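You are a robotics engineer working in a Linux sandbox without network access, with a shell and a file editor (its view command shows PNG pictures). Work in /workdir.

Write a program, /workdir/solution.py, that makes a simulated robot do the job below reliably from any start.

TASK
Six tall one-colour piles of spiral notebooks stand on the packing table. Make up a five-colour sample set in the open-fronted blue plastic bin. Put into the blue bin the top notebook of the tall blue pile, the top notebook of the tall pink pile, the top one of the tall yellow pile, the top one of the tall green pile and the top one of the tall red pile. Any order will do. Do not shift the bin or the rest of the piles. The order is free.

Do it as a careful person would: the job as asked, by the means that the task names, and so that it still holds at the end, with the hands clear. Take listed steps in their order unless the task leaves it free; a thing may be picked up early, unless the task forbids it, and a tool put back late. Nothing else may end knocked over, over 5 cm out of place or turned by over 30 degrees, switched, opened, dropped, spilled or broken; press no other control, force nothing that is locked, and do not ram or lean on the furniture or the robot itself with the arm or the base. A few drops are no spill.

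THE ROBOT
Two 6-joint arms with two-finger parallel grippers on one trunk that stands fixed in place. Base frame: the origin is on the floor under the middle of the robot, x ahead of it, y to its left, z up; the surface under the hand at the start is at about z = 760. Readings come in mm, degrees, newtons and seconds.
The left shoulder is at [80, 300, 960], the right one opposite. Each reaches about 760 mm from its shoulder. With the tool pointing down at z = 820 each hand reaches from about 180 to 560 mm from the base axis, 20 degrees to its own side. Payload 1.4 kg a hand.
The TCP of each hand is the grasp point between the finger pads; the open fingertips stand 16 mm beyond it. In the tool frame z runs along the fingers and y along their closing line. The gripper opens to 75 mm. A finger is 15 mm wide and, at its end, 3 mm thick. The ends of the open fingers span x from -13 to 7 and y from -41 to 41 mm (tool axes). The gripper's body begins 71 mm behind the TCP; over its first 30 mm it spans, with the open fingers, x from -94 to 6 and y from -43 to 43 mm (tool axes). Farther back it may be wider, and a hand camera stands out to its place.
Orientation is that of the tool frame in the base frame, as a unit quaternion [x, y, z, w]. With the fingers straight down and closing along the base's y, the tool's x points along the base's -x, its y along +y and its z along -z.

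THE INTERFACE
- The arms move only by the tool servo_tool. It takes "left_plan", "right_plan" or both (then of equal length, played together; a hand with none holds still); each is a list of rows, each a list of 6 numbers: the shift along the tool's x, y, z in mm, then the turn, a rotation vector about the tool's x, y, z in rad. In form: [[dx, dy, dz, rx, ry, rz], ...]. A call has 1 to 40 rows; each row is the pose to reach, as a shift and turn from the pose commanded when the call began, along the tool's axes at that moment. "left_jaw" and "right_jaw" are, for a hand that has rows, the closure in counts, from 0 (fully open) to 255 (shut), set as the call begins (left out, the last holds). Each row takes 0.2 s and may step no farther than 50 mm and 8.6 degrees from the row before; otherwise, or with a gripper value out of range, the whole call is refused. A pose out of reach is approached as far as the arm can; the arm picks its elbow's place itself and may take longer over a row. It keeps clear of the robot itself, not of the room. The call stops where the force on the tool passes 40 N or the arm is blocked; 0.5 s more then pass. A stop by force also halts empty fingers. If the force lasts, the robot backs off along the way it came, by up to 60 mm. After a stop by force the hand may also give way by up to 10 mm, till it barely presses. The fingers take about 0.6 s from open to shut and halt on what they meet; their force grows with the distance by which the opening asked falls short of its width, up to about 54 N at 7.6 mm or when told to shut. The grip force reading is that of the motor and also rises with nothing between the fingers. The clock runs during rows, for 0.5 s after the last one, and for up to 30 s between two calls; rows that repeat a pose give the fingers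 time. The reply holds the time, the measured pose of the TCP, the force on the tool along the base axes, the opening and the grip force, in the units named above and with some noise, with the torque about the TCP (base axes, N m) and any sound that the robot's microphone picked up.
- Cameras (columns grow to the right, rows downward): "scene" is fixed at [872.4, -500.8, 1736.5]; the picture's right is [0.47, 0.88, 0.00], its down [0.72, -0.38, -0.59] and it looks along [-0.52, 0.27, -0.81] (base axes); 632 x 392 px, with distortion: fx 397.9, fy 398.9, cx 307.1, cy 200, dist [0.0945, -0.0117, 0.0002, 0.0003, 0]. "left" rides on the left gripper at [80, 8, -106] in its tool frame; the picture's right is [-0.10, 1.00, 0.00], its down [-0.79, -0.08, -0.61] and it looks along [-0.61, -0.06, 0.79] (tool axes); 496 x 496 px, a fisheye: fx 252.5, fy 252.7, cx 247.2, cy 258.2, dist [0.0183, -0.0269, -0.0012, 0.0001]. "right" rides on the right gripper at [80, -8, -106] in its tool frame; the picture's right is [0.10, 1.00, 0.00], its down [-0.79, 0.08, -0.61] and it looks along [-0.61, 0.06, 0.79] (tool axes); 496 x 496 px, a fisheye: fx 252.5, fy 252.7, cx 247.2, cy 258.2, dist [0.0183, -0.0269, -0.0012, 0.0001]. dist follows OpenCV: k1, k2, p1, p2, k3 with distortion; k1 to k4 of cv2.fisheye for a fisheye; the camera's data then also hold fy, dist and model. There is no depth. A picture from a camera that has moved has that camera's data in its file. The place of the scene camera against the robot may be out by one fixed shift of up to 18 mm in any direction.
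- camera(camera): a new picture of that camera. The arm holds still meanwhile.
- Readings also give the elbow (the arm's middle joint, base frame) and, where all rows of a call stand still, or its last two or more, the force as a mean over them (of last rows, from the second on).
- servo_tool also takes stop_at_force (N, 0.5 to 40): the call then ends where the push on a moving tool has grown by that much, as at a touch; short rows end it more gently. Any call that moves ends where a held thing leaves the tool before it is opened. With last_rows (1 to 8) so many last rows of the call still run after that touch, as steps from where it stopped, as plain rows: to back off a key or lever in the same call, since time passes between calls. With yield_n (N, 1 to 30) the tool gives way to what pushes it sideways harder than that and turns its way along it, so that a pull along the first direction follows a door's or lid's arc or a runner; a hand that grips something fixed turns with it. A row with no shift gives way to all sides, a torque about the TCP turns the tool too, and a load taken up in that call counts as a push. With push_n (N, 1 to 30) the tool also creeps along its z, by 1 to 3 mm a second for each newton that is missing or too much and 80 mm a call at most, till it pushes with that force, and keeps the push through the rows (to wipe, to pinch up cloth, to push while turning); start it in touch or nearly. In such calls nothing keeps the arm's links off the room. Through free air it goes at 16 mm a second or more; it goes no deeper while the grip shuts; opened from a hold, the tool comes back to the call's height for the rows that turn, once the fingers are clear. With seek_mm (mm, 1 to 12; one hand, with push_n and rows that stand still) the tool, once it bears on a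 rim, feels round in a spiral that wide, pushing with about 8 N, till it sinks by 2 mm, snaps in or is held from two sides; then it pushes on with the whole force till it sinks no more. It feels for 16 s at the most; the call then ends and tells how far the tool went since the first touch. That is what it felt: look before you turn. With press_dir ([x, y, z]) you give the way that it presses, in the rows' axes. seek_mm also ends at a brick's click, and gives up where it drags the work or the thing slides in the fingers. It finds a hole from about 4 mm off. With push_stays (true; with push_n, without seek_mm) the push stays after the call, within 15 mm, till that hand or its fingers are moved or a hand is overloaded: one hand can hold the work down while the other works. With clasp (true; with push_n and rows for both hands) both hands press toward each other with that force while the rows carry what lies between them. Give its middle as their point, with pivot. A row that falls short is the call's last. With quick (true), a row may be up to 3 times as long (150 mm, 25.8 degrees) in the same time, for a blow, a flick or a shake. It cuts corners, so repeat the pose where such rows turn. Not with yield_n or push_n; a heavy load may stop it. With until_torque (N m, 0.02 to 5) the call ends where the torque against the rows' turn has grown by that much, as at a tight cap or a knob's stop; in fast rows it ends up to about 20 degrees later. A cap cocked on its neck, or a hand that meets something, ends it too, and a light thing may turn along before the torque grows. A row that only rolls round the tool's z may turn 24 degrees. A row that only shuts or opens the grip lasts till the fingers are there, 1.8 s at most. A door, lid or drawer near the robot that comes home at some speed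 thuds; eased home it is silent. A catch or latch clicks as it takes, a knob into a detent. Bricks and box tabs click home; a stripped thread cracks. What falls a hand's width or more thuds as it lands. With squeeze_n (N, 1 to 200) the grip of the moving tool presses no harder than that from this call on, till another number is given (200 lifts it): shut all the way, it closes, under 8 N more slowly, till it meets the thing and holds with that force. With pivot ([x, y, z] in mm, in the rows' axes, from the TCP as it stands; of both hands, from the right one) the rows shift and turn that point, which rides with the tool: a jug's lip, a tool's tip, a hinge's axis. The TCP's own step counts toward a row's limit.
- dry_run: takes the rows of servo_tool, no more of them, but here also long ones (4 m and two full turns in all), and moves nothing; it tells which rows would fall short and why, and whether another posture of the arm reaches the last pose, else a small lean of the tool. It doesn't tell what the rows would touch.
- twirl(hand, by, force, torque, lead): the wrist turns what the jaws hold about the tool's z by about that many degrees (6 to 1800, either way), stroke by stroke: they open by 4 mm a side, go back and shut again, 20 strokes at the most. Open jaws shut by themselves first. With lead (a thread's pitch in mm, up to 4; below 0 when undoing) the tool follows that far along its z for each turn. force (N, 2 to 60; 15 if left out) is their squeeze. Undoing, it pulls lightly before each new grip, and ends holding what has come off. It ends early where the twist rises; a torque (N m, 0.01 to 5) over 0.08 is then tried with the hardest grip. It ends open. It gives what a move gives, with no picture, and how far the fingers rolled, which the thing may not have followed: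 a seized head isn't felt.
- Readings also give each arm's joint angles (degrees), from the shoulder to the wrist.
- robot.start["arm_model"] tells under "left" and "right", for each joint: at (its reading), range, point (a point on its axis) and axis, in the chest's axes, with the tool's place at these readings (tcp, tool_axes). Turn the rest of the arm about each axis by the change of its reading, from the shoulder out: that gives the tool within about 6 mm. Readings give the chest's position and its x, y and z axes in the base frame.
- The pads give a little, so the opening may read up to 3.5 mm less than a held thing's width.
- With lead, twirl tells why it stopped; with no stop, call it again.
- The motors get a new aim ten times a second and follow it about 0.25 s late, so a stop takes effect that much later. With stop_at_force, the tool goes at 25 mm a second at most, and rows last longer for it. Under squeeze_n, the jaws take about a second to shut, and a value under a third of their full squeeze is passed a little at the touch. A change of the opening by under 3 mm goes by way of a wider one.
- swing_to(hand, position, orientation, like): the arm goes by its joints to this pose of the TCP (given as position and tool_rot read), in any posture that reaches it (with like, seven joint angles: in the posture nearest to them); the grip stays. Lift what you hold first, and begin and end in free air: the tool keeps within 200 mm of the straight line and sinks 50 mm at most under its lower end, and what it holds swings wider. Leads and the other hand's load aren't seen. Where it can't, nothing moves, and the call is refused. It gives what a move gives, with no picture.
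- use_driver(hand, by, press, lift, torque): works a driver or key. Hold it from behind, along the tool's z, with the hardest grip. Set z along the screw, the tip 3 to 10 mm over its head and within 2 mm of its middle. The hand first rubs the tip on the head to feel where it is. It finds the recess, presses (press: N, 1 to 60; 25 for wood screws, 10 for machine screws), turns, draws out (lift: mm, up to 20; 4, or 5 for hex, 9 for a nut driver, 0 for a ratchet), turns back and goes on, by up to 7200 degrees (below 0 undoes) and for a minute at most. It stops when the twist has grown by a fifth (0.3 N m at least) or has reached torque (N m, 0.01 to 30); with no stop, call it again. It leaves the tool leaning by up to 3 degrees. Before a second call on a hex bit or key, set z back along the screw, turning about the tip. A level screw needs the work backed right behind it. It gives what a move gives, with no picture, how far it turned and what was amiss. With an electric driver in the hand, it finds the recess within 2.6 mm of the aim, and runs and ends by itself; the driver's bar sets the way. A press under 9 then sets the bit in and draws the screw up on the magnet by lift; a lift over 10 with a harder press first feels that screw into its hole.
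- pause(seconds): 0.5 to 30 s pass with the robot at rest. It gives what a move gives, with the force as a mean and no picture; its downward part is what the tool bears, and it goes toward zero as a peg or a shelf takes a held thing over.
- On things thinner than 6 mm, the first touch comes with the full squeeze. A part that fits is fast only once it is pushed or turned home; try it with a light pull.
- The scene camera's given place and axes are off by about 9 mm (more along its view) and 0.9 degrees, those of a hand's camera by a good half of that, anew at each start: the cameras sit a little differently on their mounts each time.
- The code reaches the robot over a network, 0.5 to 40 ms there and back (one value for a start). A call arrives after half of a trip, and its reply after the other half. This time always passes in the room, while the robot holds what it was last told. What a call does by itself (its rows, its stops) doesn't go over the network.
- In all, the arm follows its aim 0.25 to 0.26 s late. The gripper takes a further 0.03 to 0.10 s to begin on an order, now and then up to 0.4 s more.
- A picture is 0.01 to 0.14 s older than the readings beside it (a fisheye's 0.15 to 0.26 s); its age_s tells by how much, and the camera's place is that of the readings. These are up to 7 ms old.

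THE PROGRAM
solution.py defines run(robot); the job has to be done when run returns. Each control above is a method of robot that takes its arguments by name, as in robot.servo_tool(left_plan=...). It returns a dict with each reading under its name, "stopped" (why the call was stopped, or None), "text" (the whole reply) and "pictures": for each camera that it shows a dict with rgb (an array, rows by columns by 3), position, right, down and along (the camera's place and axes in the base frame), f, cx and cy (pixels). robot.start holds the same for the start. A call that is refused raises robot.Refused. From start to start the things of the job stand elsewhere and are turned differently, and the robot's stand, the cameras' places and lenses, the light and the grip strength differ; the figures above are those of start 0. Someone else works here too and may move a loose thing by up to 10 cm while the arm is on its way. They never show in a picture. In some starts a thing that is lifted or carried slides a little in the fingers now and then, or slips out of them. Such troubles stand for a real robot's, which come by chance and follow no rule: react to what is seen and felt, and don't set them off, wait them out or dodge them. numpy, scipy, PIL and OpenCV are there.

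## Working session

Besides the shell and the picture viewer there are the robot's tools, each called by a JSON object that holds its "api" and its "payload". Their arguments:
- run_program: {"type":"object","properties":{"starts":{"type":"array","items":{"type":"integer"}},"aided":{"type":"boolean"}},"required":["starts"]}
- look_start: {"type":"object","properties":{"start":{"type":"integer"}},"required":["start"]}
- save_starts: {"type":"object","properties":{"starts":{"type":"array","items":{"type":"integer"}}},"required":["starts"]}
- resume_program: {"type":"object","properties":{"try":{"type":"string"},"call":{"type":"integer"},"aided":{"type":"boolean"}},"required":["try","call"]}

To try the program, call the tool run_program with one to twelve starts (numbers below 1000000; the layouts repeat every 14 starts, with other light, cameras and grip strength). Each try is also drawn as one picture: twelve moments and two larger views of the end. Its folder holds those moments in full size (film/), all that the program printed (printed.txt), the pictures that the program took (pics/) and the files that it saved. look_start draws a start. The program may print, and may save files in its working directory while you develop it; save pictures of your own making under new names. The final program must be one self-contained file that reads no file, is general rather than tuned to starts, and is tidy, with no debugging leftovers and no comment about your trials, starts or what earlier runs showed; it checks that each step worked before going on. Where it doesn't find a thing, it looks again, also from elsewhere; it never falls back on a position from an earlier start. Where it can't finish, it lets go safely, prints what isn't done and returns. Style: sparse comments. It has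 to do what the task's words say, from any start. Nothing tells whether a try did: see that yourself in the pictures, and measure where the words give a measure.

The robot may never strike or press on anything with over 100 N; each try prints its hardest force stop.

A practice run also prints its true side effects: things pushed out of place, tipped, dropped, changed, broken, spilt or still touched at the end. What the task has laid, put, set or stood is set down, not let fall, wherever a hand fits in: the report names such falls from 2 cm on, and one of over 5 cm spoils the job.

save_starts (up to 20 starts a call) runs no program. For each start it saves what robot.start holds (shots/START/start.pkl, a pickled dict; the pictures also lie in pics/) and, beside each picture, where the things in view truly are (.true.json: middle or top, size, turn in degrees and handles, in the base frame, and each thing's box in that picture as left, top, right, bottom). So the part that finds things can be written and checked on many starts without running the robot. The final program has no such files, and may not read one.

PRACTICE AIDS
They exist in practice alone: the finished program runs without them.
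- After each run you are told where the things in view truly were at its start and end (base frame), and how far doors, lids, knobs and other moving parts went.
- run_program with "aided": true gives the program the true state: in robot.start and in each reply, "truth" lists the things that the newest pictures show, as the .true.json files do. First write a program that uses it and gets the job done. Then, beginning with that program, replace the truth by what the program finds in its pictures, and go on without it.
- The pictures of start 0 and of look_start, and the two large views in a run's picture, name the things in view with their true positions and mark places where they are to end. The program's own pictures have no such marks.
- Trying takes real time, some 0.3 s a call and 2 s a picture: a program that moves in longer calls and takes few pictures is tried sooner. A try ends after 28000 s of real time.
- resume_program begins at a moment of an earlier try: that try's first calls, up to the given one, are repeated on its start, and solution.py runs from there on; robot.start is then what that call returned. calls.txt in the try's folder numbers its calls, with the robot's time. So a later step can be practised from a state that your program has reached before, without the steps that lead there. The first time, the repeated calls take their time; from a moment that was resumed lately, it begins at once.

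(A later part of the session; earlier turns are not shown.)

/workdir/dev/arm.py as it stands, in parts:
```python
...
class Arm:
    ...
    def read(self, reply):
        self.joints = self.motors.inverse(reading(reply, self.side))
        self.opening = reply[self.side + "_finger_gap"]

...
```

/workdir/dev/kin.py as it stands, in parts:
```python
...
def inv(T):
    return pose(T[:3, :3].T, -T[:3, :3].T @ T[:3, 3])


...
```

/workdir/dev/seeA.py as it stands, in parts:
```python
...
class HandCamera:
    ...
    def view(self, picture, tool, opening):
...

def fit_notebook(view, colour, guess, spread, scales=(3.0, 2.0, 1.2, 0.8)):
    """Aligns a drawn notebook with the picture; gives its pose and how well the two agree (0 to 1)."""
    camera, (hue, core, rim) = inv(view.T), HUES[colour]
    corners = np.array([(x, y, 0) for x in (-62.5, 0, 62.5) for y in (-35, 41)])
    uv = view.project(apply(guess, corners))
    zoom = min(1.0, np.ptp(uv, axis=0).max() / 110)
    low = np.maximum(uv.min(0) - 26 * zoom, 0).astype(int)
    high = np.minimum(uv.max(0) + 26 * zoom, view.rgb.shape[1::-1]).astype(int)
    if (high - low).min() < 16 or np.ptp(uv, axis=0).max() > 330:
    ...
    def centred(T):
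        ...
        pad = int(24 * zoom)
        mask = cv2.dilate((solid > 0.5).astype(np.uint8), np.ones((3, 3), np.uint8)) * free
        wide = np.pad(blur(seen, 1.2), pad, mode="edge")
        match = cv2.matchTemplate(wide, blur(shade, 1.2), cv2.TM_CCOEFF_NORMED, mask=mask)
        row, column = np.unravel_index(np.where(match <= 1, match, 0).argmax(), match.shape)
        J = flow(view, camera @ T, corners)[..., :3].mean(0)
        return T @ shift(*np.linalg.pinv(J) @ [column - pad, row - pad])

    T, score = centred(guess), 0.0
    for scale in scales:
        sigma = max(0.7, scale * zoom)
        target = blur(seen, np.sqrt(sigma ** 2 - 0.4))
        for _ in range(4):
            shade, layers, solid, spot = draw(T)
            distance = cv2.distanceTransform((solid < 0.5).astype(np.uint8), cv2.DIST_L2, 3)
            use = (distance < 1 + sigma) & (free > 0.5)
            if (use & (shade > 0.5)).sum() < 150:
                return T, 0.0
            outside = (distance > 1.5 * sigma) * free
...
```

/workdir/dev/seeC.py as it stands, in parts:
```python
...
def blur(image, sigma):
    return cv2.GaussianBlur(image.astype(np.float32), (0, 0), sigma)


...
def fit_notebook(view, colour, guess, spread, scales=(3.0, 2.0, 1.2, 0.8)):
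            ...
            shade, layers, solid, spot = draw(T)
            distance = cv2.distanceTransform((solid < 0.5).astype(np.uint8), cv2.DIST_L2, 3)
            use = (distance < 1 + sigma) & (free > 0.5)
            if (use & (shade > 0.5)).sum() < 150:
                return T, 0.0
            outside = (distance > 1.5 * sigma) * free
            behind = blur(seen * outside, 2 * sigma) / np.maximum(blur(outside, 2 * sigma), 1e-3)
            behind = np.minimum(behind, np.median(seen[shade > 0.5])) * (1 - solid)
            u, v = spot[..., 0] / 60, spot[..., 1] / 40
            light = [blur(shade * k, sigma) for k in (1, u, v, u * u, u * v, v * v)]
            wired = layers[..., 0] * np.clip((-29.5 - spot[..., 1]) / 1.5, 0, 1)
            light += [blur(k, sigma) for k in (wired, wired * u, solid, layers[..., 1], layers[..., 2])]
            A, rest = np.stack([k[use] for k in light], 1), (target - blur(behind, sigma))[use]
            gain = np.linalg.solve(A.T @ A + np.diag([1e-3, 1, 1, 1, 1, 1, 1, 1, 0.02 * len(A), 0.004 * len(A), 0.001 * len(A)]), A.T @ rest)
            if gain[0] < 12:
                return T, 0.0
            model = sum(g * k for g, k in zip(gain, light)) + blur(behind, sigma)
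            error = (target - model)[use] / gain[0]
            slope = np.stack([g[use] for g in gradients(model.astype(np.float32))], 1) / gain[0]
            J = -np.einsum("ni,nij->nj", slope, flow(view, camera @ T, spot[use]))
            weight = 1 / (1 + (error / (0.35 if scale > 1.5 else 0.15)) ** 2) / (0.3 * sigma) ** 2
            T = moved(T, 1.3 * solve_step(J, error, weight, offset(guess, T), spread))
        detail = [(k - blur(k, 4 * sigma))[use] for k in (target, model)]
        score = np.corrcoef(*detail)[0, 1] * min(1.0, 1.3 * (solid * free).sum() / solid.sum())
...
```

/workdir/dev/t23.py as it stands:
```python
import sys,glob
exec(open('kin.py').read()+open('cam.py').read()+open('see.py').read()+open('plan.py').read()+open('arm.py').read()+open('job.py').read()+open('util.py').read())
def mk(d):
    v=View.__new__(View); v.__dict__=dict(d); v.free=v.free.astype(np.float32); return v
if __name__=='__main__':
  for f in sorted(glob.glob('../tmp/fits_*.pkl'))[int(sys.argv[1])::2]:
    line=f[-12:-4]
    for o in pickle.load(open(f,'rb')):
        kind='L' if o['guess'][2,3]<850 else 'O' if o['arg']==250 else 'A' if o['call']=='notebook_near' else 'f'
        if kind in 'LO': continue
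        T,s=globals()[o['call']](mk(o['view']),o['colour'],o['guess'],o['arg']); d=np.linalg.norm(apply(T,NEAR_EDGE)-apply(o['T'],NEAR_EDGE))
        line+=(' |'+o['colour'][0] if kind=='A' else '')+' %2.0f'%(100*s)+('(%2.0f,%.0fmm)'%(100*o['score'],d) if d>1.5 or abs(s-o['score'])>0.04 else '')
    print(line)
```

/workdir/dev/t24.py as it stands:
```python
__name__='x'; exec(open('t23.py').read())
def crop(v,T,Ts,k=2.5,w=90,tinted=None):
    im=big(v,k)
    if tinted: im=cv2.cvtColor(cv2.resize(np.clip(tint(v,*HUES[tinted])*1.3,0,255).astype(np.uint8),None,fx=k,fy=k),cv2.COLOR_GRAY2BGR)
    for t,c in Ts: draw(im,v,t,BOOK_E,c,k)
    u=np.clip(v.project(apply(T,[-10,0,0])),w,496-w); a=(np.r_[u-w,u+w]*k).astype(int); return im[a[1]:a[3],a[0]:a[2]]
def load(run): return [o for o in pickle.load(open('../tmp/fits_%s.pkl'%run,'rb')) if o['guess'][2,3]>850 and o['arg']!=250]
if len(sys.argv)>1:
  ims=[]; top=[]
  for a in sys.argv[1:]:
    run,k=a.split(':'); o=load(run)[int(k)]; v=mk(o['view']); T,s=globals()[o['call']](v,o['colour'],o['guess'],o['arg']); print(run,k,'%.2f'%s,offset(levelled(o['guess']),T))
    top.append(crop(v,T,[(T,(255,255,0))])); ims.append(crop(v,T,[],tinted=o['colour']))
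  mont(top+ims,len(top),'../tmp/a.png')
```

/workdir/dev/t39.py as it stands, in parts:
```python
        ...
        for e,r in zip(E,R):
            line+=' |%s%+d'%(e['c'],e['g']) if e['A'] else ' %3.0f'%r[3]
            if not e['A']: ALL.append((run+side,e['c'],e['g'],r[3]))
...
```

```bash
cd /workdir/dev; python3 - <<'E'
s=open('seeC.py').read()
a=s.index("            u, v = spot[..., 0] / 60"); b=s.index("            if gain[0] < 12:")
s=s[:a]+"""            u, v = spot[..., 0] / 60, spot[..., 1] / 40
            wired = layers[..., 0] * np.clip((-29.5 - spot[..., 1]) / 1.5, 0, 1)
            light = [shade * k for k in (1, u, v, u * u, u * v, v * v)] + [wired, wired * u]
            light = [blur(k, sigma) for k in light + [solid, layers[..., 1], layers[..., 2]]]
            A, rest = np.stack([k[use] for k in light], 1), (target - blur(behind, sigma))[use]
            damping = np.diag(np.r_[1e-3, np.ones(7), len(A) * np.array([0.02, 0.004, 0.001])])
            gain = np.linalg.solve(A.T @ A + damping, A.T @ rest)
"""+s[b:]
open('see.py','w').write(s)
E
python3 t23.py 0 > ../tmp/b.txt & python3 t23.py 1 > ../tmp/c.txt; wait; cat ../tmp/[bc].txt | sed -E 's/\([0-9]+,([0-9])mm\)//g'
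```

```text
9_start7 |b 80 91 90 89 |p 78 91 89 89 |y 84 93 93 92
_start12 |b 80 92 87 88 |p 74 88 86 86 |y 75(79,33mm) 88 86 87 |g 87 89 86(75,11mm) 84(72,12mm) |r 82 89 86 85
0_start2 |b 84 88(81,12mm) 83(70,12mm) 79(64,13mm) |p 77 89 86 84 |y 86 91 86 84 |g 89 88 83 80 |r 83 90 86 83
0_start6 |b 83(73,12mm) 92 90 87 |p 79 90 89 86 |y 72 88(82,11mm) 88 86 |g 89 91 86 88 |r 80 91 88 86
0_start9 |b 86 93 92 89 |p 84 93 93 89 |y 77 84 83 82 |g 85 88 86 83 |r 81 85 85 83
_start10 |b 72( 0,17mm)
_start13 |b 80 85 79 78 |p 85(66,26mm) 61(66,39mm) 63(43,13mm)
0_start5 |b 83 94 92 91 |p 75 91 90 90 |y 89 93 94 92 |g 87 89 87 87 |r 85 90 89 89
0_start8 |b 84 92 89 88 |p 83 93 92 91 |y 86 |y 86 92 91 90 |g 81 88 86 84 |r 81 90 88 88
```

```bash
cd /workdir/dev; sed -i "s/line+=' |%s%+d'%(e\['c'\],e\['g'\]) if/line+=' |%s%+d (%.0f)'%(e['c'],e['g'],r[3]) if/" t39.py; python3 t39.py see.py > ../tmp/b.txt & python3 t39.py see0.py > ../tmp/c.txt; wait;  cat ../tmp/[bc].txt | grep start; python3 t24.py 010_start12:8 010_start6:8 010_start13:4 010_start13:5 010_start2:4
```

```text
start12 || l lat 2.4 |g-1 (9)  -7   9   7 |r-1 (4)   3   3   4 || r lat 0.9 |b+1 (4)   2   5   3 |p+1 (5)   1   3   2 |y+1 (-31)  -7  -6  -0
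_start2 || r lat 6.3 |b-1 (5)  -5  -1   0 |p-1 (1)  11  11  11 |y-1 (1)  -9  -9  -7 |g-1 (7)  10  10   8 |r-1 (2)   7   6   6
_start5 || l lat 1.3 |b+1 (2)   1   0   0 |p+1 (3)   2   1   0 |y+1 (-0)   1   1   0 |g+1 (-0)   2   3   5 |r+1 (-6)   1   1   2
_start6 || l lat 0.9 |y+1 (-31)  -9  -1  -0 |g+1 (5)   5   6   6 |r+1 (-9)   2   2   1 || r lat 1.0 |b+1 (-11)  -1  -0  -1 |p+1 (1)   1  -0  -2
_start8 || l lat 1.4 |y+1 (-4) |y+1 (-4)   2  -0  -1 |g+1 (1)   2   1   0 |r+1 (-7)  -2  -4  -1 || r lat 0.9 |b+1 (2)   0   0  -1 |p+1 (-12)   1  -0   0
_start9 || l lat 0.8 |g-1 (5)   6   4   5 |r-1 (0)  -2  -1  -1 || r lat 1.0 |b+1 (6)   2   4   3 |p+1 (4)   0   2  -1 |y+1 (-6)  -3  -4  -4
_start7 || l lat 1.4 |b+1 (-14)  -1  -2  -3 |p+1 (-6)  -2  -3  -4 |y+1 (-9)  -2  -4  -4
start12 || l lat 2.2 |g-1 (11)  -1  18  17 |r-1 (3)   2   3   4 || r lat 0.7 |b+1 (4)   2   4   3 |p+1 (3)   0   3   1 |y+1 (0)  -2   1   2
_start2 || r lat 6.1 |b-1 (3)  -3   1   3 |p-1 (-0)  11  11  11 |y-1 (1)  -5  -3  -3 |g-1 (9)  14  14  12 |r-1 (2)   7   7   6
_start5 || l lat 1.4 |b+1 (1)   1   1   1 |p+1 (2)   3   2   0 |y+1 (1)   4   3   2 |g+1 (-0)   4   8   6 |r+1 (-5)   3   3   2
_start6 || l lat 0.7 |y+1 (-22)   1   3   2 |g+1 (8)   7   7   6 |r+1 (-10)   3   3   3 || r lat 0.8 |b+1 (-0)   0   1   1 |p+1 (0)   1   0  -1
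_start8 || l lat 1.5 |y+1 (-3) |y+1 (-3)   3  -0  -1 |g+1 (2)   3   2   2 |r+1 (-9)  -2  -3  -1 || r lat 0.8 |b+1 (2)  -1   1  -1 |p+1 (0)   1   0   0
_start9 || l lat 0.8 |g-1 (6)  10   9  10 |r-1 (1)  -1   0   1 || r lat 0.9 |b+1 (7)   3   4   5 |p+1 (3)   1   2   2 |y+1 (-9)  -6  -6  -1
_start7 || l lat 1.5 |b+1 (-14)  -1  -1  -3 |p+1 (-10)  -2  -3  -4 |y+1 (-5)  -0  -2  -4
010_start12 8 0.75 [-25.6  10.8  10.5   2.    3.   -1.3]
010_start6 8 0.72 [-26.3  27.6  12.4   1.9   2.8   1.4]
010_start13 4 0.85 [-4.4 -3.8 11.  -0.3 -0.1 -3.7]
010_start13 5 0.61 [ 3.1 21.3  0.9 12.6 14.4  5.1]
010_start2 4 0.77 [-6.2 -3.2 -2.  -3.5 -0.3 -6.5]
```

View /workdir/tmp/a.png

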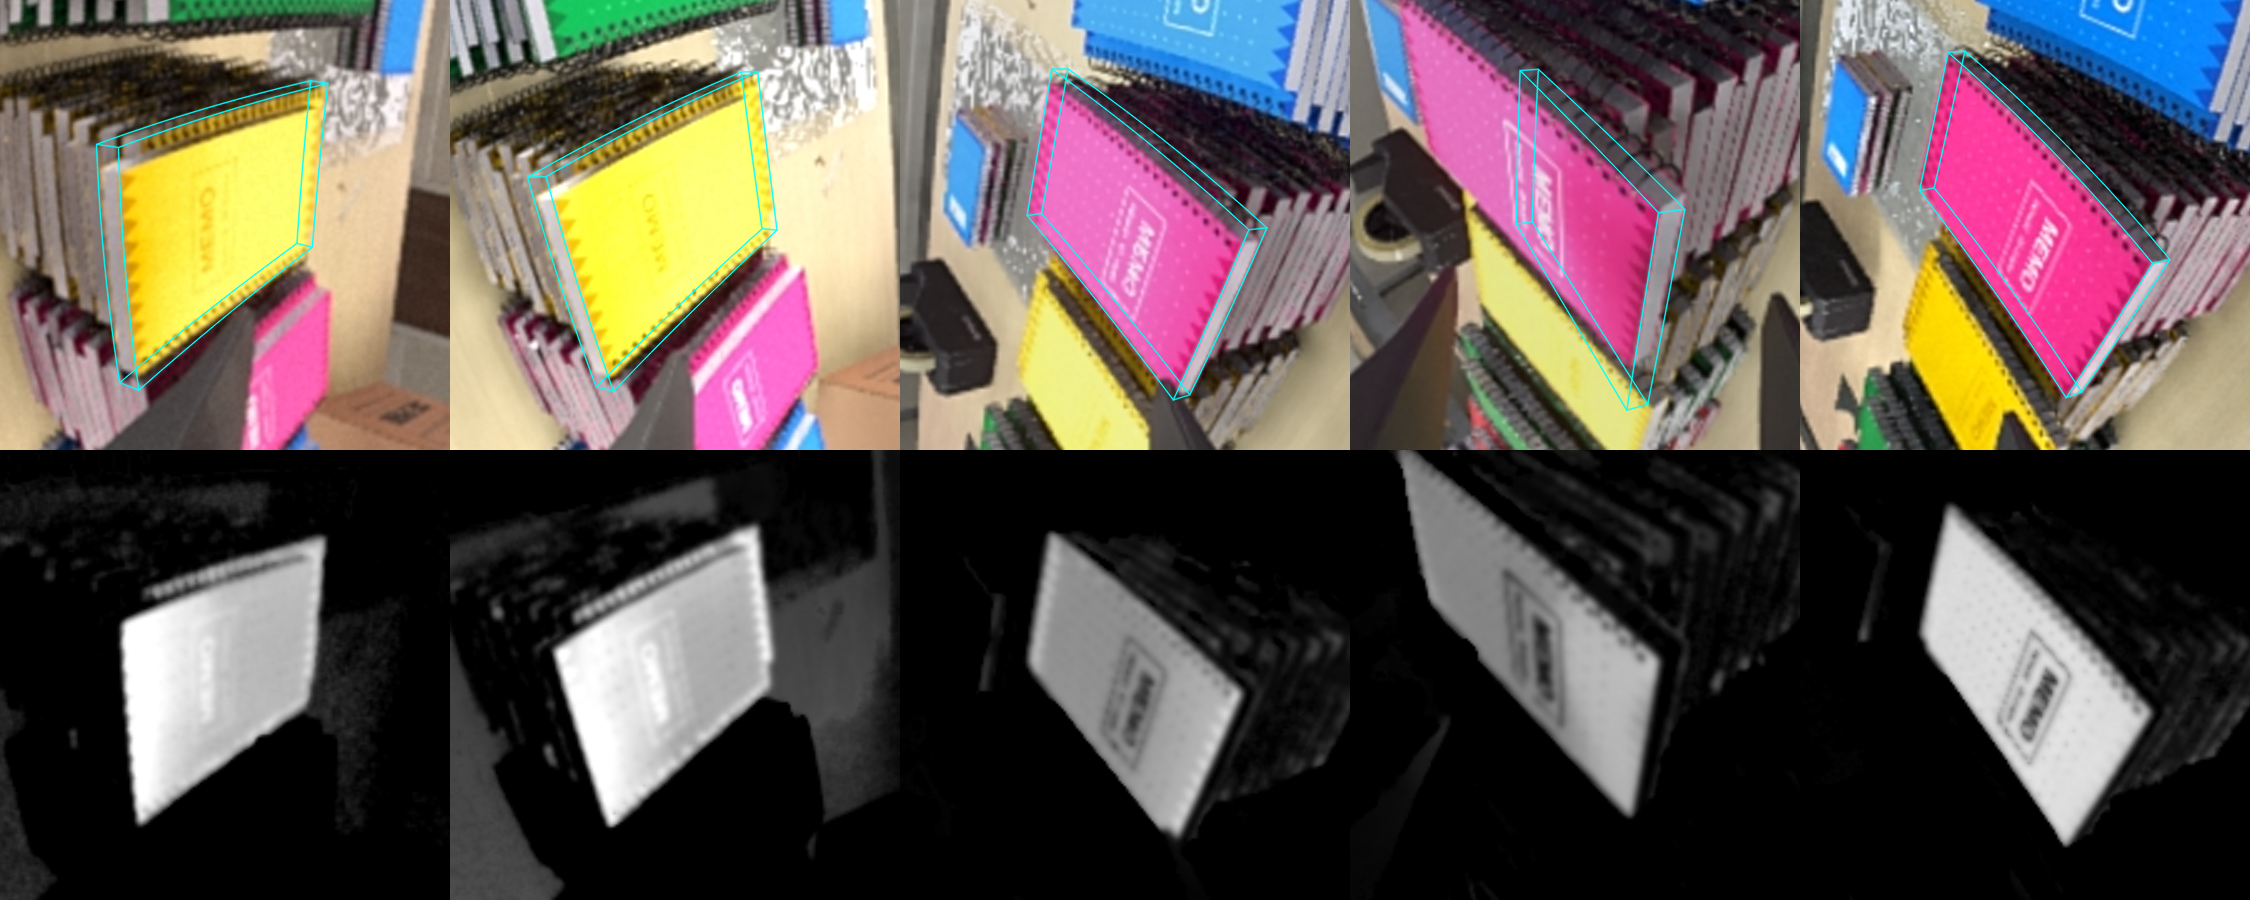

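```bash
cd /workdir/dev; python3 - <<'E'
s=open('see.py').read()
s=s.replace("""            wired = layers[..., 0] * np.clip((-29.5 - spot[..., 1]) / 1.5, 0, 1)
""","""            wired = past_spiral * layers[..., 0] * np.clip((-29.5 - spot[..., 1]) / 1.5, 0, 1)
""").replace("""    T, score = centred(guess), 0.0
""","""    T, score = centred(guess), 0.0
    past_spiral = (inv(guess) @ view.T)[1, 3] < -35
""")
open('see.py','w').write(s)
open('seeA.py','w').write(s.replace("np.r_[1e-3, np.ones(7), len(A) * np.array([0.02,","np.r_[1e-3, 1, 1, len(A) * np.array([0.01, 0.01, 0.002, 0.001, 0.001, 0.02,"))
E
python3 t39.py see.py > ../tmp/b.txt & python3 t39.py seeA.py > ../tmp/c.txt; wait;  cat ../tmp/[bc].txt | sed 's/np.float64//g'
```

```text
start12 || l lat 2.4 |g-1 (9)  -7   9   7 |r-1 (4)   3   3   4 || r lat 1.1 |b+1 (3)   2   5   4 |p+1 (3)  -0   3   2 |y+1 (-45)  -6  -4   1
_start2 || r lat 6.3 |b-1 (5)  -5  -1   0 |p-1 (1)  11  11  11 |y-1 (1)  -9  -9  -7 |g-1 (7)  10  10   8 |r-1 (2)   7   6   6
_start5 || l lat 1.3 |b+1 (1)   2   1   1 |p+1 (3)   2   2   1 |y+1 (-0)   1   1   1 |g+1 (-0)   3   5   5 |r+1 (-6)   2   2   2
_start6 || l lat 0.9 |y+1 (-22)   1   0   2 |g+1 (6)   7   8   7 |r+1 (-10)   3   2   2 || r lat 0.8 |b+1 (-0)  -1  -0   0 |p+1 (1)  -1  -0  -1
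_start8 || l lat 1.4 |y+1 (-4) |y+1 (-4)   2   0  -1 |g+1 (1)   2   1   1 |r+1 (-7)  -2  -3  -1 || r lat 0.8 |b+1 (2)   0   1  -1 |p+1 (1)   0  -0   0
_start9 || l lat 0.8 |g-1 (5)   6   4   5 |r-1 (0)  -2  -1  -1 || r lat 1.1 |b+1 (6)   3   5   5 |p+1 (4)   0   2   2 |y+1 (-6)  -7  -7  -4
_start7 || l lat 1.4 |b+1 (-15)  -1  -1  -3 |p+1 (-8)  -2  -2  -4 |y+1 (-9)  -2  -3  -4
1 mean 0.6 sd 2.9 within 2.4 {'b': (1.2), 'p': (0.2), 'y': (-1.6), 'g': (4.2), 'r': (0.6)}
-1 mean 3.0 sd 6.2 within 6.2 {'b': (-1.8), 'p': (10.9), 'y': (-8.4), 'g': (5.9), 'r': (2.9)}
start12 || l lat 2.3 |g-1 (9)  -6  11   9 |r-1 (4)   2   3   4 || r lat 1.0 |b+1 (3)   2   5   4 |p+1 (4)  -0   3   2 |y+1 (-43)  -5  -2   1
_start2 || r lat 6.2 |b-1 (5)  -4  -0   1 |p-1 (1)  11  11  11 |y-1 (1)  -8  -8  -6 |g-1 (7)  11  11   9 |r-1 (1)   7   6   6
_start5 || l lat 1.3 |b+1 (1)   1   1   1 |p+1 (3)   2   2   1 |y+1 (0)   2   1   1 |g+1 (-0)   3   6   5 |r+1 (-5)   2   2   2
_start6 || l lat 0.8 |y+1 (-23)   2   1   2 |g+1 (6)   7   7   6 |r+1 (-10)   3   2   2 || r lat 0.8 |b+1 (-0)  -1  -0   0 |p+1 (1)  -0  -0  -1
_start8 || l lat 1.4 |y+1 (-4) |y+1 (-4)   2   0  -1 |g+1 (1)   2   1   1 |r+1 (-8)  -2  -3  -1 || r lat 0.8 |b+1 (2)  -0   1  -1 |p+1 (1)   0  -0   0
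_start9 || l lat 0.8 |g-1 (5)   6   5   6 |r-1 (0)  -2  -1  -1 || r lat 1.0 |b+1 (6)   3   5   5 |p+1 (4)   0   2   2 |y+1 (-6)  -7  -7  -3
_start7 || l lat 1.4 |b+1 (-15)  -1  -1  -3 |p+1 (-8)  -2  -3  -4 |y+1 (-8)  -2  -3  -4
1 mean 0.7 sd 2.8 within 2.2 {'b': (1.2), 'p': (0.2), 'y': (-1.1), 'g': (4.3), 'r': (0.7)}
-1 mean 3.5 sd 6.1 within 6.1 {'b': (-1.3), 'p': (10.8), 'y': (-7.3), 'g': (7.0), 'r': (2.8)}
```

```bash
cd /workdir/dev; python3 - <<'E'
s=open('see.py').read()
s=s.replace("""            light = [shade * k for k in (1, u, v, u * u, u * v, v * v)] + [wired, wired * u]
            light = [blur(k, sigma) for k in light + [solid, layers[..., 1], layers[..., 2]]]
""","""            light = [shade, solid, layers[..., 1], layers[..., 2], shade * u, shade * v]
            if scale < 1.5:
                light += [shade * u * u, shade * u * v, shade * v * v, wired, wired * u]
            light = [blur(k, sigma) for k in light]
""").replace("np.diag(np.r_[1e-3, np.ones(7), len(A) * np.array([0.02, 0.004, 0.001])])","np.diag(np.r_[1e-3, len(A) * np.array([0.02, 0.004, 0.001]), np.ones(len(light) - 4)])")
open('see.py','w').write(s)
open('seeA.py','w').write(s.replace("(3.0, 2.0, 1.2, 0.8)","(2.0, 1.6, 1.2, 0.8)"))
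E
python3 t39.py see.py > ../tmp/b.txt & python3 t39.py seeA.py > ../tmp/c.txt; wait;  cat ../tmp/[bc].txt | sed 's/np.float64//g'
```

```text
start12 || l lat 2.3 |g-1 (9)  -6  10   8 |r-1 (4)   3   3   4 || r lat 0.9 |b+1 (3)   1   5   3 |p+1 (4)  -0   3   1 |y+1 (-1)  -6  -4   1
_start2 || r lat 6.3 |b-1 (5)  -4  -1   1 |p-1 (1)  11  11  11 |y-1 (1)  -9  -8  -6 |g-1 (7)  11  11   9 |r-1 (1)   6   6   6
_start5 || l lat 1.3 |b+1 (1)   2   1   1 |p+1 (3)   2   2   1 |y+1 (-0)   1   1   1 |g+1 (0)   3   5   5 |r+1 (-6)   2   2   2
_start6 || l lat 0.9 |y+1 (-22)   1   0   2 |g+1 (6)   7   8   7 |r+1 (-10)   3   2   2 || r lat 0.8 |b+1 (-0)  -1  -0   0 |p+1 (1)  -1  -0  -1
_start8 || l lat 1.4 |y+1 (-4) |y+1 (-4)   2   0  -1 |g+1 (1)   2   1   1 |r+1 (-8)  -2  -4  -1 || r lat 0.8 |b+1 (2)  -0   1  -1 |p+1 (1)   0  -0   0
_start9 || l lat 0.8 |g-1 (5)   6   5   5 |r-1 (0)  -2  -1  -1 || r lat 1.0 |b+1 (6)   3   5   5 |p+1 (4)   0   2   2 |y+1 (-7)  -7  -7  -4
_start7 || l lat 1.4 |b+1 (-15)  -1  -1  -3 |p+1 (-8)  -2  -2  -4 |y+1 (-7)  -2  -3  -4
1 mean 0.5 sd 2.8 within 2.3 {'b': (1.1), 'p': (0.1), 'y': (-1.4), 'g': (4.2), 'r': (0.6)}
-1 mean 3.3 sd 6.1 within 6.1 {'b': (-1.1), 'p': (10.7), 'y': (-7.8), 'g': (6.5), 'r': (2.7)}
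start12 || l lat 2.3 |g-1 (9)  -6  10   8 |r-1 (4)   3   3   4 || r lat 0.8 |b+1 (3)   1   5   3 |p+1 (4)  -0   3   2 |y+1 (1)  -6  -3   1
_start2 || r lat 6.3 |b-1 (5)  -4  -1   1 |p-1 (1)  11  11  11 |y-1 (1)  -9  -9  -6 |g-1 (7)  11  11   9 |r-1 (2)   6   6   6
_start5 || l lat 1.3 |b+1 (1)   2   1   1 |p+1 (3)   2   2   1 |y+1 (-0)   1   1   1 |g+1 (-0)   3   5   5 |r+1 (-5)   2   2   2
_start6 || l lat 0.8 |y+1 (-0)   0  -0   1 |g+1 (5)   6   7   6 |r+1 (-10)   2   1   2 || r lat 0.8 |b+1 (-0)  -1  -0   0 |p+1 (1)  -1  -0  -1
_start8 || l lat 1.4 |y+1 (-4) |y+1 (-4)   2   0  -1 |g+1 (1)   2   1   1 |r+1 (-7)  -2  -4  -1 || r lat 0.8 |b+1 (2)  -0   1  -1 |p+1 (1)   0  -0   0
_start9 || l lat 0.8 |g-1 (5)   6   5   5 |r-1 (0)  -2  -1  -1 || r lat 1.0 |b+1 (6)   3   5   5 |p+1 (4)   0   2   2 |y+1 (-5)  -7  -7  -3
_start7 || l lat 1.4 |b+1 (-15)  -1  -1  -3 |p+1 (-8)  -2  -2  -4 |y+1 (-6)  -2  -3  -4
1 mean 0.4 sd 2.7 within 2.3 {'b': (1.1), 'p': (0.1), 'y': (-1.6), 'g': (4.0), 'r': (0.4)}
-1 mean 3.3 sd 6.1 within 6.1 {'b': (-1.1), 'p': (10.7), 'y': (-7.8), 'g': (6.5), 'r': (2.8)}
```

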